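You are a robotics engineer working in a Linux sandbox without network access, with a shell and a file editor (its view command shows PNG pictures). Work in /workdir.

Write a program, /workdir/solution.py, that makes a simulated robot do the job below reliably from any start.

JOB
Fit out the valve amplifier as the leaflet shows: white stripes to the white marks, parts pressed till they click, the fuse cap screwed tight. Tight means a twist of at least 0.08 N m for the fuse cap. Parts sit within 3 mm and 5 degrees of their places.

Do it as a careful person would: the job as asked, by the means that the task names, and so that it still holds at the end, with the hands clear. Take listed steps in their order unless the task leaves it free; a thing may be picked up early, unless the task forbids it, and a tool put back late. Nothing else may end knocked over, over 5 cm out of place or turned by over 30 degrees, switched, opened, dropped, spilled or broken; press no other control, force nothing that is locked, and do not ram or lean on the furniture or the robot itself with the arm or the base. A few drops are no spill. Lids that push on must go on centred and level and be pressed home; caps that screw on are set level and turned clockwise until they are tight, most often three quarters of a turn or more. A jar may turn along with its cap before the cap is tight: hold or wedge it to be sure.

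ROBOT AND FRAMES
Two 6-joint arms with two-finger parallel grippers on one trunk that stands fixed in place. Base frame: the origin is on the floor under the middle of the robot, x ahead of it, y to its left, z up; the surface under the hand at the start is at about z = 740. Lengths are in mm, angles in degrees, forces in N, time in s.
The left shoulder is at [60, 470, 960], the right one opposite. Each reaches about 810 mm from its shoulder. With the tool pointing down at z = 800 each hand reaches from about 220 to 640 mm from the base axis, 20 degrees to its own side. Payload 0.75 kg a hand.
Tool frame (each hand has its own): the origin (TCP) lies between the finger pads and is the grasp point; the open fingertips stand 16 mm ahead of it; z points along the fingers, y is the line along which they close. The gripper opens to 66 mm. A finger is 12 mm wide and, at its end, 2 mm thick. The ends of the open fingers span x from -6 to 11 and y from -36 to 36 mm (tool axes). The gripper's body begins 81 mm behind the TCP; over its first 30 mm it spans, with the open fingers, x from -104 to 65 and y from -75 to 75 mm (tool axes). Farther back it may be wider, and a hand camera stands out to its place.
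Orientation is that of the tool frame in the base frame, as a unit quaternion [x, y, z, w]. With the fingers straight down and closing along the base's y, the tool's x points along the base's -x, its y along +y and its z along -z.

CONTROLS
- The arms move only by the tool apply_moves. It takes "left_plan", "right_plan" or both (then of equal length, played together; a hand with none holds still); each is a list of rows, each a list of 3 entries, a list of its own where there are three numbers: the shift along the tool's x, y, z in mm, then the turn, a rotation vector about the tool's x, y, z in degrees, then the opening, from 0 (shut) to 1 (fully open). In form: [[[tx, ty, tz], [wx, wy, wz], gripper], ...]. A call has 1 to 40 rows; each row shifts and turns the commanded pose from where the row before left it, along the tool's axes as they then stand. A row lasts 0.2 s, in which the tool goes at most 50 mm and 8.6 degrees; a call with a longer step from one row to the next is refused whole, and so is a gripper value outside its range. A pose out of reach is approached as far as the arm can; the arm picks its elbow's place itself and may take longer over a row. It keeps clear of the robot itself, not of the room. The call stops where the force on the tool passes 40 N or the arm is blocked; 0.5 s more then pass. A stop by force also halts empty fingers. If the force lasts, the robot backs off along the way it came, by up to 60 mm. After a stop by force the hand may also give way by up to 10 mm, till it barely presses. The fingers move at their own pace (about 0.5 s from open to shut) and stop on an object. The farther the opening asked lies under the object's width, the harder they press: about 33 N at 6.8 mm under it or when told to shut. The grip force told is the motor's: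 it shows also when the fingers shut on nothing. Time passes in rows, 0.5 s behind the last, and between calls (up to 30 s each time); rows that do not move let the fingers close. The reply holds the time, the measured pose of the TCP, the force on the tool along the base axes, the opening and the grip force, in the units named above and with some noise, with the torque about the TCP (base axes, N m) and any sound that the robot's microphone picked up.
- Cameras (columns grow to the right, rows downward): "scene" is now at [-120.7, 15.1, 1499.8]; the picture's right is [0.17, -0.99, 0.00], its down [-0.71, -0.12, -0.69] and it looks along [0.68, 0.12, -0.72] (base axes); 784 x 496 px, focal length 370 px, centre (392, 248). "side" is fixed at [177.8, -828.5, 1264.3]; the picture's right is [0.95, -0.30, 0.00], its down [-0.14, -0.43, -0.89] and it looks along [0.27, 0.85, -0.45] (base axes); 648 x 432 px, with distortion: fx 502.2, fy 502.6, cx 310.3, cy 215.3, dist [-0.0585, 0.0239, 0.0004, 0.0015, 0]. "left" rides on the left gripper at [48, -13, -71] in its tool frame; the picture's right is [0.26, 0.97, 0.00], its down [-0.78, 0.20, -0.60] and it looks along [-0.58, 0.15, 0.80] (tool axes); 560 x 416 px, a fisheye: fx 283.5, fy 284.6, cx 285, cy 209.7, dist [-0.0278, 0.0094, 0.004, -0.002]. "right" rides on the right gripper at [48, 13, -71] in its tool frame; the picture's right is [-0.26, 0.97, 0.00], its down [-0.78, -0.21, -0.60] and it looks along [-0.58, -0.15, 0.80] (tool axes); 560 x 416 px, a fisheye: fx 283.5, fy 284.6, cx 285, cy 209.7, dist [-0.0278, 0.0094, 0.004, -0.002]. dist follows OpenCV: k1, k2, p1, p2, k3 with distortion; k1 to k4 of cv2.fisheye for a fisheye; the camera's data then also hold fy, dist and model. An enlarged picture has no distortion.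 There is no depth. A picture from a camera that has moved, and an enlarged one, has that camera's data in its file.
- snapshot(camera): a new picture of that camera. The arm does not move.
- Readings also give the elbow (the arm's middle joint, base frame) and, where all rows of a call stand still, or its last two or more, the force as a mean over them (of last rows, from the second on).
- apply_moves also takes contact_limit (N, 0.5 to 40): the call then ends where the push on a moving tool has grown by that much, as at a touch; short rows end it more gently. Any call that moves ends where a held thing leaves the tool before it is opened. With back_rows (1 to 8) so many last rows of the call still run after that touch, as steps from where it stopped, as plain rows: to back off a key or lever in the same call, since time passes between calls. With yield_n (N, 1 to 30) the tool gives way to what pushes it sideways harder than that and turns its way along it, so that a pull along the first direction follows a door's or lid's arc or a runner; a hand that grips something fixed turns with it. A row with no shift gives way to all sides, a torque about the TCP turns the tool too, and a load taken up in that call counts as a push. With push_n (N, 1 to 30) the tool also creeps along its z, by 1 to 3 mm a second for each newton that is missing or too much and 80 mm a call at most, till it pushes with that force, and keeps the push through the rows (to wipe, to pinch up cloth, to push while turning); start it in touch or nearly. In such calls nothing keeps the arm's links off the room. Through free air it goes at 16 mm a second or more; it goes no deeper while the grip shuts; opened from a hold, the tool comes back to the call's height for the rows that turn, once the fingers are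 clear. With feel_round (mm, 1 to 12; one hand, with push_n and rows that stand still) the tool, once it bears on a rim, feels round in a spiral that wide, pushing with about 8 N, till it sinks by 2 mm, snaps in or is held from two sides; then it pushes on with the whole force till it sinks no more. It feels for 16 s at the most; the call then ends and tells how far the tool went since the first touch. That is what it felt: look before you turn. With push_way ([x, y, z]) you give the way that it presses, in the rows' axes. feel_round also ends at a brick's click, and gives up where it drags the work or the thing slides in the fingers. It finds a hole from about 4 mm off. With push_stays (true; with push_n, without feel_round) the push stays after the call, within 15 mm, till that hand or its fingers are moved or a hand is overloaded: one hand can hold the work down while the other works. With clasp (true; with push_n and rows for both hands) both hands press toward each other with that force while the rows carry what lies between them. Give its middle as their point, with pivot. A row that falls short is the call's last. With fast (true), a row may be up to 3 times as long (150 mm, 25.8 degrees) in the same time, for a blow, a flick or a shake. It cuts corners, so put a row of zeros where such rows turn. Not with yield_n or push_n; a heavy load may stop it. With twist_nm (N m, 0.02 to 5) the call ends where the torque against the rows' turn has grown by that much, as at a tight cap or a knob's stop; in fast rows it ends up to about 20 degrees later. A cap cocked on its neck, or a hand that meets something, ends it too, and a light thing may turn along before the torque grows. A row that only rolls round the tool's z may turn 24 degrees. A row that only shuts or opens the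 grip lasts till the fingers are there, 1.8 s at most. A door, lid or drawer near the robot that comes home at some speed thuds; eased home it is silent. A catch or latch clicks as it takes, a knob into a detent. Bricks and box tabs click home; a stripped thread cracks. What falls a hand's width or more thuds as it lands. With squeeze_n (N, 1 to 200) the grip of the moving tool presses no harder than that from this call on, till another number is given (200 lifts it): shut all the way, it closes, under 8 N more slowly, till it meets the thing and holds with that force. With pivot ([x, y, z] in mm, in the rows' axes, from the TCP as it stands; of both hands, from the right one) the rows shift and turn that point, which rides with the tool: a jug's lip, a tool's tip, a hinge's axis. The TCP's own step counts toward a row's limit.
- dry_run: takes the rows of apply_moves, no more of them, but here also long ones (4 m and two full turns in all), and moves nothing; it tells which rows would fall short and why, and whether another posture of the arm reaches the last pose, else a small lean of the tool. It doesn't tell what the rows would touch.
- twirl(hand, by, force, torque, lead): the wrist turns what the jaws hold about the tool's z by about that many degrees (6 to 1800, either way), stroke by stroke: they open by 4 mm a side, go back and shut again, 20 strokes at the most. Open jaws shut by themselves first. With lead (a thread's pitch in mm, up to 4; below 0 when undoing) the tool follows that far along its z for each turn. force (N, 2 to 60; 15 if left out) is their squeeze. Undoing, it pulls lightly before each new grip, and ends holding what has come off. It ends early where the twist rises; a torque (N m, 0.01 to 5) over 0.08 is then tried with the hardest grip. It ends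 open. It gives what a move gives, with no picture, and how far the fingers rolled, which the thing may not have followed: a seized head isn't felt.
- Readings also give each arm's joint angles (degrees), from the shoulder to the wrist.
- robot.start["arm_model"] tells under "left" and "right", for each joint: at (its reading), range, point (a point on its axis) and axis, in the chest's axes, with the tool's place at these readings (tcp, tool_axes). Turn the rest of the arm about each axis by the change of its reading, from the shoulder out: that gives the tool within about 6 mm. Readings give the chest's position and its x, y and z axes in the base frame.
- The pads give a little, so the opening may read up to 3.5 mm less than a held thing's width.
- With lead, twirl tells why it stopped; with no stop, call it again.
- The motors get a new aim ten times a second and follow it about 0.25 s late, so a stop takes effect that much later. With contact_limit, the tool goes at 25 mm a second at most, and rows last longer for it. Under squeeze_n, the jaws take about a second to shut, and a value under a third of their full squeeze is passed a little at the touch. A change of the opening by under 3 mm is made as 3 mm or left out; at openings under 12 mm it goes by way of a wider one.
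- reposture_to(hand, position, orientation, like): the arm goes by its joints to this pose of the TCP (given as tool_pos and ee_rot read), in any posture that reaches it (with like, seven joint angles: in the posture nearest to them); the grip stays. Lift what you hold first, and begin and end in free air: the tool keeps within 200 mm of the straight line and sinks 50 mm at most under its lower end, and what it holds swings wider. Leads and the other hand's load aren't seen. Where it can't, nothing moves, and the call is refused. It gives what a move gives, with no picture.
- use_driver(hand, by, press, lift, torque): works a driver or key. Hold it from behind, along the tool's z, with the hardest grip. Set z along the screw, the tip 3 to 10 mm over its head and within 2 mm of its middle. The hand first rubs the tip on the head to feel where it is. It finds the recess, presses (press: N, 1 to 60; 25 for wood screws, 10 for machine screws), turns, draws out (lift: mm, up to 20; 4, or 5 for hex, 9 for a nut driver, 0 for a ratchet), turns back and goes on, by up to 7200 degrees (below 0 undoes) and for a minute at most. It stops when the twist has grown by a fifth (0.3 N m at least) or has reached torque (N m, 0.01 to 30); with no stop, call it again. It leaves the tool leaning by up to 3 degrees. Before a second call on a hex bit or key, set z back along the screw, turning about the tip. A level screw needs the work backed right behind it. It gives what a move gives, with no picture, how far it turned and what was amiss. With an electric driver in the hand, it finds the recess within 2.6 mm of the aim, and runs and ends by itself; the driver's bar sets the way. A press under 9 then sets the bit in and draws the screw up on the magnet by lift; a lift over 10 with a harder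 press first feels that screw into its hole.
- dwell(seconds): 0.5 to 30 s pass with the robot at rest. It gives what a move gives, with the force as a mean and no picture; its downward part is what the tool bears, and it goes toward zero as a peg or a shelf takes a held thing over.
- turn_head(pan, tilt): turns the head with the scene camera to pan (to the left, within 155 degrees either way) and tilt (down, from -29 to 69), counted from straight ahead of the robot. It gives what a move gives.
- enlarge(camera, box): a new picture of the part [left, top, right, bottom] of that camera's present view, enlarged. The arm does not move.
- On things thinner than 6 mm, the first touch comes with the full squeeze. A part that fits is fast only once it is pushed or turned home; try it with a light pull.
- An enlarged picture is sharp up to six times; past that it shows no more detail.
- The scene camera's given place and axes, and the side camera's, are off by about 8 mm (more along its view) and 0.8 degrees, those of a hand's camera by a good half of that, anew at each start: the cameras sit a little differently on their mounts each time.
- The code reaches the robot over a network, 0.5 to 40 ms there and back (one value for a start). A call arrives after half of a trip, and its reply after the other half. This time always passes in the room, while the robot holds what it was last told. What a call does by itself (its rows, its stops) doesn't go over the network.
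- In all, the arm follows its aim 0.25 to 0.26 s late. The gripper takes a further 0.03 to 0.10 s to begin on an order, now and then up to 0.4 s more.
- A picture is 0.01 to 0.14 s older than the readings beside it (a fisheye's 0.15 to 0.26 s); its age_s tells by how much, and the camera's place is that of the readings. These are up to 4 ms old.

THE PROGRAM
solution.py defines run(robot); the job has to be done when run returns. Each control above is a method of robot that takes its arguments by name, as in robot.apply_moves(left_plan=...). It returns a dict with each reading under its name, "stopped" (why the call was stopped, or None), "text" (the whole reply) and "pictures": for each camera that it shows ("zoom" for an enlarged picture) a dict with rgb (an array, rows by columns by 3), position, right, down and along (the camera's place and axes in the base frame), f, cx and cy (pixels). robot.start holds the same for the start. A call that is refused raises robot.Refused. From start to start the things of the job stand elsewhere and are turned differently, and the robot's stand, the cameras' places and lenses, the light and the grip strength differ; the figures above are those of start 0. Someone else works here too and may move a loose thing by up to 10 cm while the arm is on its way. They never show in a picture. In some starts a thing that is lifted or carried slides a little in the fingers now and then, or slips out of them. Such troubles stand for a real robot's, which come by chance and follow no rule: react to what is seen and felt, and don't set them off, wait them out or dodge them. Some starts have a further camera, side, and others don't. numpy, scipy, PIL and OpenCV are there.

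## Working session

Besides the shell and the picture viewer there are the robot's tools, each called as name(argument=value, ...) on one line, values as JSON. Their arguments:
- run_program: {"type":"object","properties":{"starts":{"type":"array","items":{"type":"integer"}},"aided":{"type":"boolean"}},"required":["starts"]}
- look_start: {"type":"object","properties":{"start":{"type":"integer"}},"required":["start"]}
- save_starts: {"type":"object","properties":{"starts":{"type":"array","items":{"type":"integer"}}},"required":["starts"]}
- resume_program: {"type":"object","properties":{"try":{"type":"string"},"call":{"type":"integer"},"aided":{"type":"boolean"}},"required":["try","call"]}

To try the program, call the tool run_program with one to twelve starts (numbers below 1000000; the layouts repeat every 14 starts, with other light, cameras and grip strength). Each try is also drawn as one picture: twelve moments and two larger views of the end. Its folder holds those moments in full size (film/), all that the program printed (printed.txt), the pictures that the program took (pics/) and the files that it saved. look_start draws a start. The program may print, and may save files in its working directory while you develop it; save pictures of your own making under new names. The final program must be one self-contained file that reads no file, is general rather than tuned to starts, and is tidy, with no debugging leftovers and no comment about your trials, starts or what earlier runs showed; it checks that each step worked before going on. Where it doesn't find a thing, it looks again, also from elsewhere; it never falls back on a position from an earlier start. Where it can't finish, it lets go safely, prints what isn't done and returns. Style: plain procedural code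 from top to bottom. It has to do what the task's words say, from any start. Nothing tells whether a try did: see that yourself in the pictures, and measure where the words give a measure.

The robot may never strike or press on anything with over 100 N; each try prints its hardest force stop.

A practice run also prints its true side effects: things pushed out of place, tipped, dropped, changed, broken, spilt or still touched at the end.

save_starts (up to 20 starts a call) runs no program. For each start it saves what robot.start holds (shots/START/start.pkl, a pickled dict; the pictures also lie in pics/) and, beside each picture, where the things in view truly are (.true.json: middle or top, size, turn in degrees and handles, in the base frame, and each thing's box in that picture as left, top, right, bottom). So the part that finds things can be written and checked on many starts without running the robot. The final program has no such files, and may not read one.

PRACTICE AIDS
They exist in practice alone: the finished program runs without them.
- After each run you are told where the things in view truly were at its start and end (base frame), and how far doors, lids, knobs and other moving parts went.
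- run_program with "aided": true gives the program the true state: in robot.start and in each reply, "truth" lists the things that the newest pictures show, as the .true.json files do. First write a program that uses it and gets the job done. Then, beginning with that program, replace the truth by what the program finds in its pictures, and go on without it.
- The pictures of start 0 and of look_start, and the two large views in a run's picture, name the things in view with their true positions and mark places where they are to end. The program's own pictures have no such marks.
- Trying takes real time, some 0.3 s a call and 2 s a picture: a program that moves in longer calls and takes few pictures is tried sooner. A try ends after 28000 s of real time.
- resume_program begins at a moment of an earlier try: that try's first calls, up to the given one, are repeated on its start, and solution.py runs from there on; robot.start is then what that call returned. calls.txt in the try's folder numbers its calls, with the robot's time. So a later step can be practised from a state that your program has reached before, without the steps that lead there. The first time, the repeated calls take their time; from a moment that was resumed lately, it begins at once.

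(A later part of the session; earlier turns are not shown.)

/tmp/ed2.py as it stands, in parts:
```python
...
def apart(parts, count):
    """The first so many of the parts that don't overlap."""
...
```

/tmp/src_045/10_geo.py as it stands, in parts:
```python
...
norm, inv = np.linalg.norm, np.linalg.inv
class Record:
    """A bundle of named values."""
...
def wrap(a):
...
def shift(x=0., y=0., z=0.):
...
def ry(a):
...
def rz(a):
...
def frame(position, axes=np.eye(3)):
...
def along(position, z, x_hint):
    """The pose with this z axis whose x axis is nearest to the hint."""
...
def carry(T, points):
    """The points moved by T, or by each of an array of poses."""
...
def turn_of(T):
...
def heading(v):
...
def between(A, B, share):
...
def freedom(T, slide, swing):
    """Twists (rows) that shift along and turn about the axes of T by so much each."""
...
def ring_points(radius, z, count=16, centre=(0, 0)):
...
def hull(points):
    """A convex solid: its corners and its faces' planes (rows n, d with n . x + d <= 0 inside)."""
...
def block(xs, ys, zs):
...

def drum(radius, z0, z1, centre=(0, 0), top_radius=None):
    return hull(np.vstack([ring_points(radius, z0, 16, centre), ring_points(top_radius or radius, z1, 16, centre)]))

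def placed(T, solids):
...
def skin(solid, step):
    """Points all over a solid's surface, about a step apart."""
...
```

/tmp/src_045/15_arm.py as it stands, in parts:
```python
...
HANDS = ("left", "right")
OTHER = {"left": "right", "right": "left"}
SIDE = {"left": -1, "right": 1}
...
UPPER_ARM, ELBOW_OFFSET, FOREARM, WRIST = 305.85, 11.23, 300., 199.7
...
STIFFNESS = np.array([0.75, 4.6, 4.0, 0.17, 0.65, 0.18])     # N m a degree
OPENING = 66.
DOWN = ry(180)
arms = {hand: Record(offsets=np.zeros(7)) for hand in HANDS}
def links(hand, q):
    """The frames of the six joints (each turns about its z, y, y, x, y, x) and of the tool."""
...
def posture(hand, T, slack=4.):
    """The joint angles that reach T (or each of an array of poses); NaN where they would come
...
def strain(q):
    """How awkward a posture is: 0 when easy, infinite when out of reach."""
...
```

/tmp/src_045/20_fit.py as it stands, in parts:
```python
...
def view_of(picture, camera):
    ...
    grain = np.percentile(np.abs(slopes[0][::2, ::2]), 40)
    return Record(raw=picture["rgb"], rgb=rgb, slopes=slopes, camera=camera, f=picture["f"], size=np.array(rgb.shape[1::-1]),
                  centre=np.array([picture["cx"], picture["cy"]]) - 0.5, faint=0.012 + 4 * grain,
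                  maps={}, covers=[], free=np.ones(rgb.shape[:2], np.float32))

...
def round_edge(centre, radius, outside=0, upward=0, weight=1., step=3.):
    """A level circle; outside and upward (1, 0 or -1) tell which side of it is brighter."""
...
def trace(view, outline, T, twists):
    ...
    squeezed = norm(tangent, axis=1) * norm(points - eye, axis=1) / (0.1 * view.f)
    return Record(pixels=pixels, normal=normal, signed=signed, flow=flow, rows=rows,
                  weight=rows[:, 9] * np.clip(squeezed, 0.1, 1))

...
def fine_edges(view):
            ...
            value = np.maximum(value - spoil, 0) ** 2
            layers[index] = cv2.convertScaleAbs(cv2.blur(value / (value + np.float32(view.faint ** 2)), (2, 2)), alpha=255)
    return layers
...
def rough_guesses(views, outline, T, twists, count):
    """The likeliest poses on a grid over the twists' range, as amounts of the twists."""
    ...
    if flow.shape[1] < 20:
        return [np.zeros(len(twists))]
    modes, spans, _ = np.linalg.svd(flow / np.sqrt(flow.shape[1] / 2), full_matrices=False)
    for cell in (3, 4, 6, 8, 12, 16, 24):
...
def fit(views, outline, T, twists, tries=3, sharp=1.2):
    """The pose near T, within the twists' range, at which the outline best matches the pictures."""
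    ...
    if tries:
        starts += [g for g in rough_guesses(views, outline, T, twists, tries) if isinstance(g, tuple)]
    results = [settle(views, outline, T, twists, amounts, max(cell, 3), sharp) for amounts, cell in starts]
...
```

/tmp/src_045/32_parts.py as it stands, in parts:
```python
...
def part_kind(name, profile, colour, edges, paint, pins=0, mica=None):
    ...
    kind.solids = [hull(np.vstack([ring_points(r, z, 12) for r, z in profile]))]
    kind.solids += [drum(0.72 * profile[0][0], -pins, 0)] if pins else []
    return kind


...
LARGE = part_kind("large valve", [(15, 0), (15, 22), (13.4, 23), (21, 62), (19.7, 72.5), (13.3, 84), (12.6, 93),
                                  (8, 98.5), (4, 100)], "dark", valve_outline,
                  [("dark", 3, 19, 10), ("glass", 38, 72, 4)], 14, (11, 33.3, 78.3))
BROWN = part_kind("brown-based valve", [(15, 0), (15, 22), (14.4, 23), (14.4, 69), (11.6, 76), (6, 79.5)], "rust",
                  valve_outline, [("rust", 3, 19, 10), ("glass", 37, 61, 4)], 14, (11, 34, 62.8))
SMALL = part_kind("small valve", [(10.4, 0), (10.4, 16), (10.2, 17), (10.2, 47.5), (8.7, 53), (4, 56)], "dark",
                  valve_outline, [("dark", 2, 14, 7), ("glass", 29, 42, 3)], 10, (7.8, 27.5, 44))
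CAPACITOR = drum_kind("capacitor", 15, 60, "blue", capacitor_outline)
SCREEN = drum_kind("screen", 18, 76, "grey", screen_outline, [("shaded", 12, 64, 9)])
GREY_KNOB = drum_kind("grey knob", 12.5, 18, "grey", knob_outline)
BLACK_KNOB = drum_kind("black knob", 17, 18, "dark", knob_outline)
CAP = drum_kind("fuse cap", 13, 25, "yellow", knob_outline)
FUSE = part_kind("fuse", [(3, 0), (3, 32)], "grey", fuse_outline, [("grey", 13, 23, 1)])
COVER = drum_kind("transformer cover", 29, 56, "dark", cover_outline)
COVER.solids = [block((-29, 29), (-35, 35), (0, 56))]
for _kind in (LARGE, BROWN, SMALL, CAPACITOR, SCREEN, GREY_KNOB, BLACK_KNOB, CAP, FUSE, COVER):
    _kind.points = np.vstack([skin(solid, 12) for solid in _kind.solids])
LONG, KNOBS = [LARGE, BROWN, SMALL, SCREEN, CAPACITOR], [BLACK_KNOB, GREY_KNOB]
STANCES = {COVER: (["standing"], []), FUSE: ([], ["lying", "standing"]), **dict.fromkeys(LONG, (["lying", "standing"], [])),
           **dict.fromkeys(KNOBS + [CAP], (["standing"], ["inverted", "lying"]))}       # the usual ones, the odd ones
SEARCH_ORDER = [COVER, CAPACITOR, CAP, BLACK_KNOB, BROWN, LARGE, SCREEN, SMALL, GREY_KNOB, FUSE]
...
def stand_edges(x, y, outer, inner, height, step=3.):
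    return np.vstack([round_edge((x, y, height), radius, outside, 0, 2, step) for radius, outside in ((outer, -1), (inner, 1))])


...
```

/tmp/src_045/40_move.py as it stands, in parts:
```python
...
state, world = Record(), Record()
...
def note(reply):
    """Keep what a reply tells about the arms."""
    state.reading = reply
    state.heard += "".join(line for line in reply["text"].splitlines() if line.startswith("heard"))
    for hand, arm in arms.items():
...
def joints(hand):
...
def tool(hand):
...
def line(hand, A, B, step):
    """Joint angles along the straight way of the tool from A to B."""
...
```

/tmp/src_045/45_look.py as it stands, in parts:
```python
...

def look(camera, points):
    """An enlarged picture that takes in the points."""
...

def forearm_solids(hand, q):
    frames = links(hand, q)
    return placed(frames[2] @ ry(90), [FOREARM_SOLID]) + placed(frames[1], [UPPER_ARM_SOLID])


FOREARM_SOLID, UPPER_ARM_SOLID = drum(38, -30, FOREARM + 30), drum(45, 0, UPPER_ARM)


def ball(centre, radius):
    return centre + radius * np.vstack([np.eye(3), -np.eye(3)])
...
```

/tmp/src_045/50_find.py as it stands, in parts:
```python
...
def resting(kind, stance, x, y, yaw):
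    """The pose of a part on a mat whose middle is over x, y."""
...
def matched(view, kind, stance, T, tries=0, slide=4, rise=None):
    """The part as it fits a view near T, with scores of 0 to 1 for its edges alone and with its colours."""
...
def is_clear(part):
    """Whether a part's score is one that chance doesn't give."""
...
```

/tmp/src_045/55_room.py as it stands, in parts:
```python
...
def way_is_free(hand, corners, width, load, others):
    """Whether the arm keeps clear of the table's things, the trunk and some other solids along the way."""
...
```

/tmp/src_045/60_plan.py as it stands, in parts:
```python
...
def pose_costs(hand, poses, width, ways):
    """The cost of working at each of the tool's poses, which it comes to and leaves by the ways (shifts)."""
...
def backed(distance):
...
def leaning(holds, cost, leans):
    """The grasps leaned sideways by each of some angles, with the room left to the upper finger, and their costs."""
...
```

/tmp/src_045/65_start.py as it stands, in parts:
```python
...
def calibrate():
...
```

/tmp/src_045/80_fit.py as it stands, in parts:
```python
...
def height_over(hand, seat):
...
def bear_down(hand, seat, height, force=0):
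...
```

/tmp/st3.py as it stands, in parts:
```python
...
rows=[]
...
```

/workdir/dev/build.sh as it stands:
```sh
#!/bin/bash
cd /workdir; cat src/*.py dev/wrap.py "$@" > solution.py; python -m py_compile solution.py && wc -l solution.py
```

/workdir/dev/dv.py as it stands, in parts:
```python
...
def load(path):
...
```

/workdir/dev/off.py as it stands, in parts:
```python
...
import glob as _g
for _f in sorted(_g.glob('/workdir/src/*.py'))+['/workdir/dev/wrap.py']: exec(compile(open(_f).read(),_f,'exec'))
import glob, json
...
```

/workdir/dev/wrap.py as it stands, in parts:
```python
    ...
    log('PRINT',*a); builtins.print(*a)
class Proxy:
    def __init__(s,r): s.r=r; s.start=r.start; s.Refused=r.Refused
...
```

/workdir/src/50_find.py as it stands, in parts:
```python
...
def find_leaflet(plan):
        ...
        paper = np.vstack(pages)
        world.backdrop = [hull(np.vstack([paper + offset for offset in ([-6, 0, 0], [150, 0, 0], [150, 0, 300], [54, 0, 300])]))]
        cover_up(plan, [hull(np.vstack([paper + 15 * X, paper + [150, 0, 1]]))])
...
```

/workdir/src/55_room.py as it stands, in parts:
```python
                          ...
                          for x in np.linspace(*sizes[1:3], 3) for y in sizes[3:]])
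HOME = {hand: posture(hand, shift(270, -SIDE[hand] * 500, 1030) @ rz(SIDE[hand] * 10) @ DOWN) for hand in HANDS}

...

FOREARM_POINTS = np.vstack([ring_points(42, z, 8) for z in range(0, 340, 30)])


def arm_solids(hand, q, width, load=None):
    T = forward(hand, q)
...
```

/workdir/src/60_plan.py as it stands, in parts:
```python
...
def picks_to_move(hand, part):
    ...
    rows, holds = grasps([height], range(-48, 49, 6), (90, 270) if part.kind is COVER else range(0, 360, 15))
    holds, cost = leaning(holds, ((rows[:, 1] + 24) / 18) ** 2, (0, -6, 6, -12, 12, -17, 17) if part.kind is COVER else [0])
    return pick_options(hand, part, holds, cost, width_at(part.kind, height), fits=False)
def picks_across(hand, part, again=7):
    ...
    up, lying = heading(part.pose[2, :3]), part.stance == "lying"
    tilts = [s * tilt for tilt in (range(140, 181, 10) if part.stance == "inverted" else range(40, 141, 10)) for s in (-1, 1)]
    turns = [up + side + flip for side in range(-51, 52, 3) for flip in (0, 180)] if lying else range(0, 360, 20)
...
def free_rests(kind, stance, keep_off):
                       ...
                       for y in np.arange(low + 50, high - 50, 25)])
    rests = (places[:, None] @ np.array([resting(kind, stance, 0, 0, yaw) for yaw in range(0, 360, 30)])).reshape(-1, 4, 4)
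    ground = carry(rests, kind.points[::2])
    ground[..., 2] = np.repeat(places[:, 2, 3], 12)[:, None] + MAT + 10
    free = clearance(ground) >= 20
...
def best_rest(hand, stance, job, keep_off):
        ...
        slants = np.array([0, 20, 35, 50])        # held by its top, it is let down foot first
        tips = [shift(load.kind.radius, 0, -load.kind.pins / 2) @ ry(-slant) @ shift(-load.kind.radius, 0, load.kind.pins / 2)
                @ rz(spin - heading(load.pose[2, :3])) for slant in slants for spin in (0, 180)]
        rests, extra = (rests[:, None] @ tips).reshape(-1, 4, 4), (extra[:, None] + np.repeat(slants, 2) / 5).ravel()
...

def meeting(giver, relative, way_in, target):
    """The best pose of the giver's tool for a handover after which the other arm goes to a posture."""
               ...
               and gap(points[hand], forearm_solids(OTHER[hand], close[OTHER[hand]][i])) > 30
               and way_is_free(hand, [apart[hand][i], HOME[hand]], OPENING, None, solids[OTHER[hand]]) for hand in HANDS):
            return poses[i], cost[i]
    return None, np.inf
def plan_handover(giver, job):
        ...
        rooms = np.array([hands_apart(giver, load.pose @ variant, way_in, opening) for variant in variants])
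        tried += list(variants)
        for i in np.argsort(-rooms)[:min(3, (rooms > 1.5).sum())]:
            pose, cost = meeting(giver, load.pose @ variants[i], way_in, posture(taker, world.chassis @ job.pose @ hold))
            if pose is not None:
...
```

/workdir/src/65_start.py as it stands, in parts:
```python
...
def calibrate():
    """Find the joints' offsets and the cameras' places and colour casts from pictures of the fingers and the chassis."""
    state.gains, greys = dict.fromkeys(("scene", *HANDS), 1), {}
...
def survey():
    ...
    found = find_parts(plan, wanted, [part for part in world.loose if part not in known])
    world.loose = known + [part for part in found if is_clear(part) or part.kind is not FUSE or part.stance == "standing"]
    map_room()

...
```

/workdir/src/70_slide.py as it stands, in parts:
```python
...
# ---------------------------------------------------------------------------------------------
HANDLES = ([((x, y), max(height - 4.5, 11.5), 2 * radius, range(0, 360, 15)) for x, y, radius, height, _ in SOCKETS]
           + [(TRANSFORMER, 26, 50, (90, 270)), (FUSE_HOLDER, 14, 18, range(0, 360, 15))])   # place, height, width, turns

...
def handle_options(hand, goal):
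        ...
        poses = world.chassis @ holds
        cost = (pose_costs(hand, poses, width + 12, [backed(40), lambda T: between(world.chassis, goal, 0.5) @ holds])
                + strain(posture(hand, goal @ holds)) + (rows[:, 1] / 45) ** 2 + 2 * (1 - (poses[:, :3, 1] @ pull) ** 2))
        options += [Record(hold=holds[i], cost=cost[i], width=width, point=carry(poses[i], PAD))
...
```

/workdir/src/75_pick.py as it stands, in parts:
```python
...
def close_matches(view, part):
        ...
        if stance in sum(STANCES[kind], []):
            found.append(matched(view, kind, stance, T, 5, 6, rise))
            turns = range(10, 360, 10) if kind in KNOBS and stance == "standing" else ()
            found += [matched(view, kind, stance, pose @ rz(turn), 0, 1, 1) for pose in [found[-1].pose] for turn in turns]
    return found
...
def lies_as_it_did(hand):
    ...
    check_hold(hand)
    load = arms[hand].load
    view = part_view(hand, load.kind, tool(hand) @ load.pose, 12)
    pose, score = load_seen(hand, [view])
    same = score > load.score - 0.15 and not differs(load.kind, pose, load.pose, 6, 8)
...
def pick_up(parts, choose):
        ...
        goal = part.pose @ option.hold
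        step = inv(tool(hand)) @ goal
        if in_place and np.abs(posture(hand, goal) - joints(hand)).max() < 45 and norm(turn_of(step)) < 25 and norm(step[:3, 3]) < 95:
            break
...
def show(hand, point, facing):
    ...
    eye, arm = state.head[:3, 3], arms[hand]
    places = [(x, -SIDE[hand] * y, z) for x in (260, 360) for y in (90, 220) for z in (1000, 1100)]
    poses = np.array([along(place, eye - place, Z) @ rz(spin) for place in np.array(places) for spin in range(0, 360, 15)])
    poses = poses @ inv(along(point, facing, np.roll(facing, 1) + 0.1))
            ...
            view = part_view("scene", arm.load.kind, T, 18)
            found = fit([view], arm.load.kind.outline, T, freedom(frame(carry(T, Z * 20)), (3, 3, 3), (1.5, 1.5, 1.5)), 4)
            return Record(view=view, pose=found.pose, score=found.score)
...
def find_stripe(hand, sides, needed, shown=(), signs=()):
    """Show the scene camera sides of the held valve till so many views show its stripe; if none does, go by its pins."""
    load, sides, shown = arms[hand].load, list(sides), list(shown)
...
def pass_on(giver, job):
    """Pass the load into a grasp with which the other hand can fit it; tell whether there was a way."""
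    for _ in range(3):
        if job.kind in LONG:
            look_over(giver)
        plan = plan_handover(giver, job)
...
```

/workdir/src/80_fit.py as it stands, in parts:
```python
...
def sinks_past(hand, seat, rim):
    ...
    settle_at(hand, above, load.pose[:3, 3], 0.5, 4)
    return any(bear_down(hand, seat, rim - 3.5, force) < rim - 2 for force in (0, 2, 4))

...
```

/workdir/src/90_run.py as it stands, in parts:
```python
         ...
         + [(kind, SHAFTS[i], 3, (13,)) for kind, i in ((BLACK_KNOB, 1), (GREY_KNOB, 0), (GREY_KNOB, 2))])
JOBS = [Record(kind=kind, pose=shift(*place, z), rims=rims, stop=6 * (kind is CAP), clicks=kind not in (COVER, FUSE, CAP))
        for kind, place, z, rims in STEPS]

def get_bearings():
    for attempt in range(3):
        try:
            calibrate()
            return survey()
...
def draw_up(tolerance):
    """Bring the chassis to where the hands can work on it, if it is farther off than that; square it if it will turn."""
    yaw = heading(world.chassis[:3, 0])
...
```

```bash
cd /workdir; cat > /tmp/e.py <<'E'
import sys; sys.path.insert(0,'/workdir/dev'); from sub import *
sub('src/10_geo.py',"""def drum(radius, z0, z1, centre=(0, 0), top_radius=None):
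    return hull(np.vstack([ring_points(radius, z0, 16, centre), ring_points(top_radius or radius, z1, 16, centre)]))""",
"""def drum(radius, z0, z1, centre=(0, 0)):
    return hull(np.vstack([ring_points(radius, z, 16, centre) for z in (z0, z1)]))""")
p='src/20_fit.py'
sub(p,"""    return Record(raw=picture["rgb"], rgb=rgb, slopes=slopes, camera=camera, f=picture["f"], size=np.array(rgb.shape[1::-1]),
                  centre=np.array([picture["cx"], picture["cy"]]) - 0.5, faint=0.012 + 4 * grain,
                  maps={}, covers=[], free=np.ones(rgb.shape[:2], np.float32))""",
"""    return Record(raw=picture["rgb"], rgb=rgb, slopes=slopes, camera=camera, f=picture["f"],
                  size=np.array(rgb.shape[1::-1]), centre=np.array([picture["cx"], picture["cy"]]) - 0.5,
                  faint=0.012 + 4 * grain, maps={}, covers=[], free=np.ones(rgb.shape[:2], np.float32))""")
sub(p,"""            layers[index] = cv2.convertScaleAbs(cv2.blur(value / (value + np.float32(view.faint ** 2)), (2, 2)), alpha=255)""",
"""            strength = value / (value + np.float32(view.faint ** 2))
            layers[index] = cv2.convertScaleAbs(cv2.blur(strength, (2, 2)), alpha=255)""")
sub(p,"""    return Record(pixels=pixels, normal=normal, signed=signed, flow=flow, rows=rows,
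                  weight=rows[:, 9] * np.clip(squeezed, 0.1, 1))""",
"""    return Record(pixels=pixels, normal=normal, signed=signed, flow=flow, weight=rows[:, 9] * np.clip(squeezed, 0.1, 1))""")
sub(p,"""    \"\"\"The likeliest poses on a grid over the twists' range, as amounts of the twists.\"\"\"""",
"""    \"\"\"The likeliest poses on a grid over the twists' range: amounts of the twists, and the grid's step in pixels.\"\"\"""")
sub(p,"""        return [np.zeros(len(twists))]
""","""        return []
""")
sub(p,"""        starts += [g for g in rough_guesses(views, outline, T, twists, tries) if isinstance(g, tuple)]""",
"""        starts += rough_guesses(views, outline, T, twists, tries)""")
p='src/32_parts.py'
sub(p,"""STANCES = {COVER: (["standing"], []), FUSE: ([], ["lying", "standing"]), **dict.fromkeys(LONG, (["lying", "standing"], [])),
           **dict.fromkeys(KNOBS + [CAP], (["standing"], ["inverted", "lying"]))}       # the usual ones, the odd ones""",
"""STANCES = {COVER: (["standing"], []), FUSE: ([], ["lying", "standing"]),        # the usual ones, the odd ones
           **dict.fromkeys(LONG, (["lying", "standing"], [])),
           **dict.fromkeys(KNOBS + [CAP], (["standing"], ["inverted", "lying"]))}""")
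sub(p,"""    return np.vstack([round_edge((x, y, height), radius, outside, 0, 2, step) for radius, outside in ((outer, -1), (inner, 1))])""",
"""    return np.vstack([round_edge((x, y, height), radius, outside, 0, 2, step)
                      for radius, outside in ((outer, -1), (inner, 1))])""")
sub(p,"""COVER.solids = [block((-29, 29), (-35, 35), (0, 56))]
for _kind in (LARGE, BROWN, SMALL, CAPACITOR, SCREEN, GREY_KNOB, BLACK_KNOB, CAP, FUSE, COVER):
    _kind.points = np.vstack([skin(solid, 12) for solid in _kind.solids])
""","""COVER.solids = [block((-29, 29), (-35, 35), (0, 56))]
COVER.points = skin(COVER.solids[0], 12)
""")
sub(p,"""    kind.solids += [drum(0.72 * profile[0][0], -pins, 0)] if pins else []
""","""    kind.solids += [drum(0.72 * profile[0][0], -pins, 0)] if pins else []
    kind.points = np.vstack([skin(solid, 12) for solid in kind.solids])
""")
sub('src/40_move.py',"""    state.reading = reply
""","")
sub('dev/wrap.py',"""class Proxy:""","""_note=note
def note(reply):
    state.reading=reply; return _note(reply)
class Proxy:""")
p='src/45_look.py'
sub(p,"""def forearm_solids(hand, q):
    frames = links(hand, q)
    return placed(frames[2] @ ry(90), [FOREARM_SOLID]) + placed(frames[1], [UPPER_ARM_SOLID])


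FOREARM_SOLID, UPPER_ARM_SOLID = drum(38, -30, FOREARM + 30), drum(45, 0, UPPER_ARM)


""","")
sub(p,"""def look(camera, points):""","""def forearm_solids(hand, q):
    frames = links(hand, q)
    return placed(frames[2] @ ry(90), [FOREARM_SOLID]) + placed(frames[1], [UPPER_ARM_SOLID])


def look(camera, points):""")
sub('src/15_arm.py',"""OPENING = 66.
""","""FOREARM_SOLID, UPPER_ARM_SOLID = drum(38, -30, FOREARM + 30), drum(45, 0, UPPER_ARM)
OPENING = 66.
""")
sub('src/50_find.py',"""        world.backdrop = [hull(np.vstack([paper + offset for offset in ([-6, 0, 0], [150, 0, 0], [150, 0, 300], [54, 0, 300])]))]""",
"""        world.backdrop = [hull(np.vstack([paper + [x, 0, z] for x, z in ((-6, 0), (150, 0), (150, 300), (54, 300))]))]""")
p='src/55_room.py'
sub(p,"""FOREARM_POINTS = np.vstack([ring_points(42, z, 8) for z in range(0, 340, 30)])


""","")
sub(p,"""HOME = {""","""FOREARM_POINTS = np.vstack([ring_points(42, z, 8) for z in range(0, 340, 30)])
HOME = {""")
p='src/60_plan.py'
sub(p,"""    holds, cost = leaning(holds, ((rows[:, 1] + 24) / 18) ** 2, (0, -6, 6, -12, 12, -17, 17) if part.kind is COVER else [0])""",
"""    leans = (0, -6, 6, -12, 12, -17, 17) if part.kind is COVER else [0]
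    holds, cost = leaning(holds, ((rows[:, 1] + 24) / 18) ** 2, leans)""")
sub(p,"""    tilts = [s * tilt for tilt in (range(140, 181, 10) if part.stance == "inverted" else range(40, 141, 10)) for s in (-1, 1)]""",
"""    tilts = np.outer(range(140, 181, 10) if part.stance == "inverted" else range(40, 141, 10), (-1, 1)).ravel()""")
sub(p,"""    rests = (places[:, None] @ np.array([resting(kind, stance, 0, 0, yaw) for yaw in range(0, 360, 30)])).reshape(-1, 4, 4)""",
"""    turns = np.array([resting(kind, stance, 0, 0, yaw) for yaw in range(0, 360, 30)])
    rests = (places[:, None] @ turns).reshape(-1, 4, 4)""")
sub(p,"""    ground[..., 2] = np.repeat(places[:, 2, 3], 12)""","""    ground[..., 2] = np.repeat(places[:, 2, 3], len(turns))""")
sub(p,"""        tips = [shift(load.kind.radius, 0, -load.kind.pins / 2) @ ry(-slant) @ shift(-load.kind.radius, 0, load.kind.pins / 2)
                @ rz(spin - heading(load.pose[2, :3])) for slant in slants for spin in (0, 180)]""",
"""        heel = shift(load.kind.radius, 0, -load.kind.pins / 2)
        tips = [heel @ ry(-slant) @ inv(heel) @ rz(spin - heading(load.pose[2, :3]))
                for slant in slants for spin in (0, 180)]""")
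sub(p,"""               and way_is_free(hand, [apart[hand][i], HOME[hand]], OPENING, None, solids[OTHER[hand]]) for hand in HANDS):""",
"""               and way_is_free(hand, [apart[hand][i], HOME[hand]], OPENING, None, solids[OTHER[hand]])
               for hand in HANDS):""")
sub(p,"""        tried += list(variants)
""","""        tried += list(variants)
        target = posture(taker, world.chassis @ job.pose @ hold)
""")
sub(p,"""way_in, posture(taker, world.chassis @ job.pose @ hold))""","""way_in, target)""")
p='src/65_start.py'
sub(p,"""Find the joints' offsets and the cameras' places and colour casts from pictures of the fingers and the chassis.""",
"""Find the joints' offsets and the cameras' places and colour casts from views of the fingers and the chassis.""")
sub(p,"""    world.loose = known + [part for part in found if is_clear(part) or part.kind is not FUSE or part.stance == "standing"]""",
"""    world.loose = known + [part for part in found
                           if is_clear(part) or part.kind is not FUSE or part.stance == "standing"]""")
p='src/70_slide.py'
sub(p,"""HANDLES = ([(""","""# The stout features: their place, the height and width of a grasp on them, and its turns.
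HANDLES = ([(""")
sub(p,"""range(0, 360, 15))])   # place, height, width, turns""","""range(0, 360, 15))])""")
sub(p,"""        cost = (pose_costs(hand, poses, width + 12, [backed(40), lambda T: between(world.chassis, goal, 0.5) @ holds])
                + strain(posture(hand, goal @ holds)) + (rows[:, 1] / 45) ** 2 + 2 * (1 - (poses[:, :3, 1] @ pull) ** 2))""",
"""        cost = pose_costs(hand, poses, width + 12, [backed(40), lambda _: between(world.chassis, goal, 0.5) @ holds])
        cost += strain(posture(hand, goal @ holds)) + (rows[:, 1] / 45) ** 2 + 2 * (1 - (poses[:, :3, 1] @ pull) ** 2)""")
p='src/75_pick.py'
sub(p,"""            found.append(matched(view, kind, stance, T, 5, 6, rise))
            turns = range(10, 360, 10) if kind in KNOBS and stance == "standing" else ()
            found += [matched(view, kind, stance, pose @ rz(turn), 0, 1, 1) for pose in [found[-1].pose] for turn in turns]""",
"""            first = matched(view, kind, stance, T, 5, 6, rise)
            turns = range(10, 360, 10) if kind in KNOBS and stance == "standing" else ()
            found += [first] + [matched(view, kind, stance, first.pose @ rz(turn), 0, 1, 1) for turn in turns]""")
sub(p,"""        step = inv(tool(hand)) @ goal
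        if in_place and np.abs(posture(hand, goal) - joints(hand)).max() < 45 and norm(turn_of(step)) < 25 and norm(step[:3, 3]) < 95:""",
"""        step, swing = inv(tool(hand)) @ goal, np.abs(posture(hand, goal) - joints(hand)).max()
        if in_place and swing < 45 and norm(turn_of(step)) < 25 and norm(step[:3, 3]) < 95:""")
sub(p,"""    places = [(x, -SIDE[hand] * y, z) for x in (260, 360) for y in (90, 220) for z in (1000, 1100)]
    poses = np.array([along(place, eye - place, Z) @ rz(spin) for place in np.array(places) for spin in range(0, 360, 15)])""",
"""    places = np.array([(x, -SIDE[hand] * y, z) for x in (260, 360) for y in (90, 220) for z in (1000, 1100)])
    poses = np.array([along(place, eye - place, Z) @ rz(spin) for place in places for spin in range(0, 360, 15)])""")
sub(p,"""            found = fit([view], arm.load.kind.outline, T, freedom(frame(carry(T, Z * 20)), (3, 3, 3), (1.5, 1.5, 1.5)), 4)""",
"""            found = fit([view], arm.load.kind.outline, T, freedom(frame(carry(T, Z * 20)), [3] * 3, [1.5] * 3), 4)""")
sub(p,"""Show the scene camera sides of the held valve till so many views show its stripe; if none does, go by its pins.""",
"""Show the scene camera sides of the held valve till so many show its stripe; if none does, go by its pins.""")
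p='src/80_fit.py'
sub(p,"""    load = arms[hand].load
    path = line(hand, seat @ shift(z=height_over(hand, seat)) @ inv(load.pose), seat @ shift(z=height) @ inv(load.pose), 2)""",
"""    load = arms[hand].load
    start, end = (seat @ shift(z=z) @ inv(load.pose) for z in (height_over(hand, seat), height))
    path = line(hand, start, end, 2)""")
sub(p,"""    \"\"\"Lower the load gently along the seat's axis; tell whether it goes past the height of a rim.\"\"\"""",
"""    \"\"\"Lower the load gently along the seat's axis; tell whether it goes past the height of a rim (pins: half way).\"\"\"""")
sub(p,"""    return any(bear_down(hand, seat, rim - 3.5, force) < rim - 2 for force in (0, 2, 4))""",
"""    return all(any(bear_down(hand, seat, height, force) < height + 1.5 for force in (0, 2, 4))
               for height in ((rim - 3.5, rim / 2) if load.kind.pins else (rim - 3.5,)))""")
p='src/90_run.py'
sub(p,"""JOBS = [Record(kind=kind, pose=shift(*place, z), rims=rims, stop=6 * (kind is CAP), clicks=kind not in (COVER, FUSE, CAP))
        for kind, place, z, rims in STEPS]""","""JOBS = [Record(kind=kind, pose=shift(*place, z), rims=rims, stop=6 * (kind is CAP),
               clicks=kind not in (COVER, FUSE, CAP)) for kind, place, z, rims in STEPS]""")
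sub(p,"""Bring the chassis to where the hands can work on it, if it is farther off than that; square it if it will turn.""",
"""Bring the chassis to within so much of where the hands can work on it; square it if it will turn.""")
sub(p,"""    for attempt in range(3):
        try:
            calibrate()""","""    for _ in range(3):
        try:
            calibrate()""")
E
python /tmp/e.py; python dev/unused.py; awk 'length>120{print FILENAME":"FNR": "length": "$0}' src/*.py; sh dev/build.sh dev/tr.py
export OMP_NUM_THREADS=1 OPENBLAS_NUM_THREADS=1; python /tmp/b.py 2>&1 | head -4
```

```text
unused top ['_', 'run']
twice []
fuse_outline unused {'kind'}
find_trays unused {'eye'}
calibrate unused {'eye'}
fuse_in_stand unused {'eye'}
unread fields []
lines 2705 longest [120, 120, 120, 120, 120, 120, 120, 120] over120 0
2887 solution.py
043:265 tray [557.8 385.1 748. ] 0.1 in tray frame [173.4 -97.4  -0.8]
  dz 0 [731.4 288.  747.2] None [(array([12., -0.]), np.float64(24.7), np.float64(17.0)), (array([-12.,   0.]), None, inf), (array([24., -0.]), np.float64(30.1), np.float64(18.7)), (array([-24.,   0.]), None, inf)]
  dz 1 [731.4 288.  748.2] 35.6 [(array([12., -0.]), np.float64(20.6), np.float64(11.1)), (array([-12.,   0.]), None, inf), (array([24., -0.]), np.float64(24.6), np.float64(11.8)), (array([-24.,   0.]), None, inf)]
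  dz 2 [731.4 288.  749.2] 30.1 [(array([12., -0.]), np.float64(17.8), np.float64(5.9)), (array([-12.,   0.]), None, inf), (array([24., -0.]), np.float64(21.6), np.float64(7.7)), (array([-24.,   0.]), None, inf)]
```

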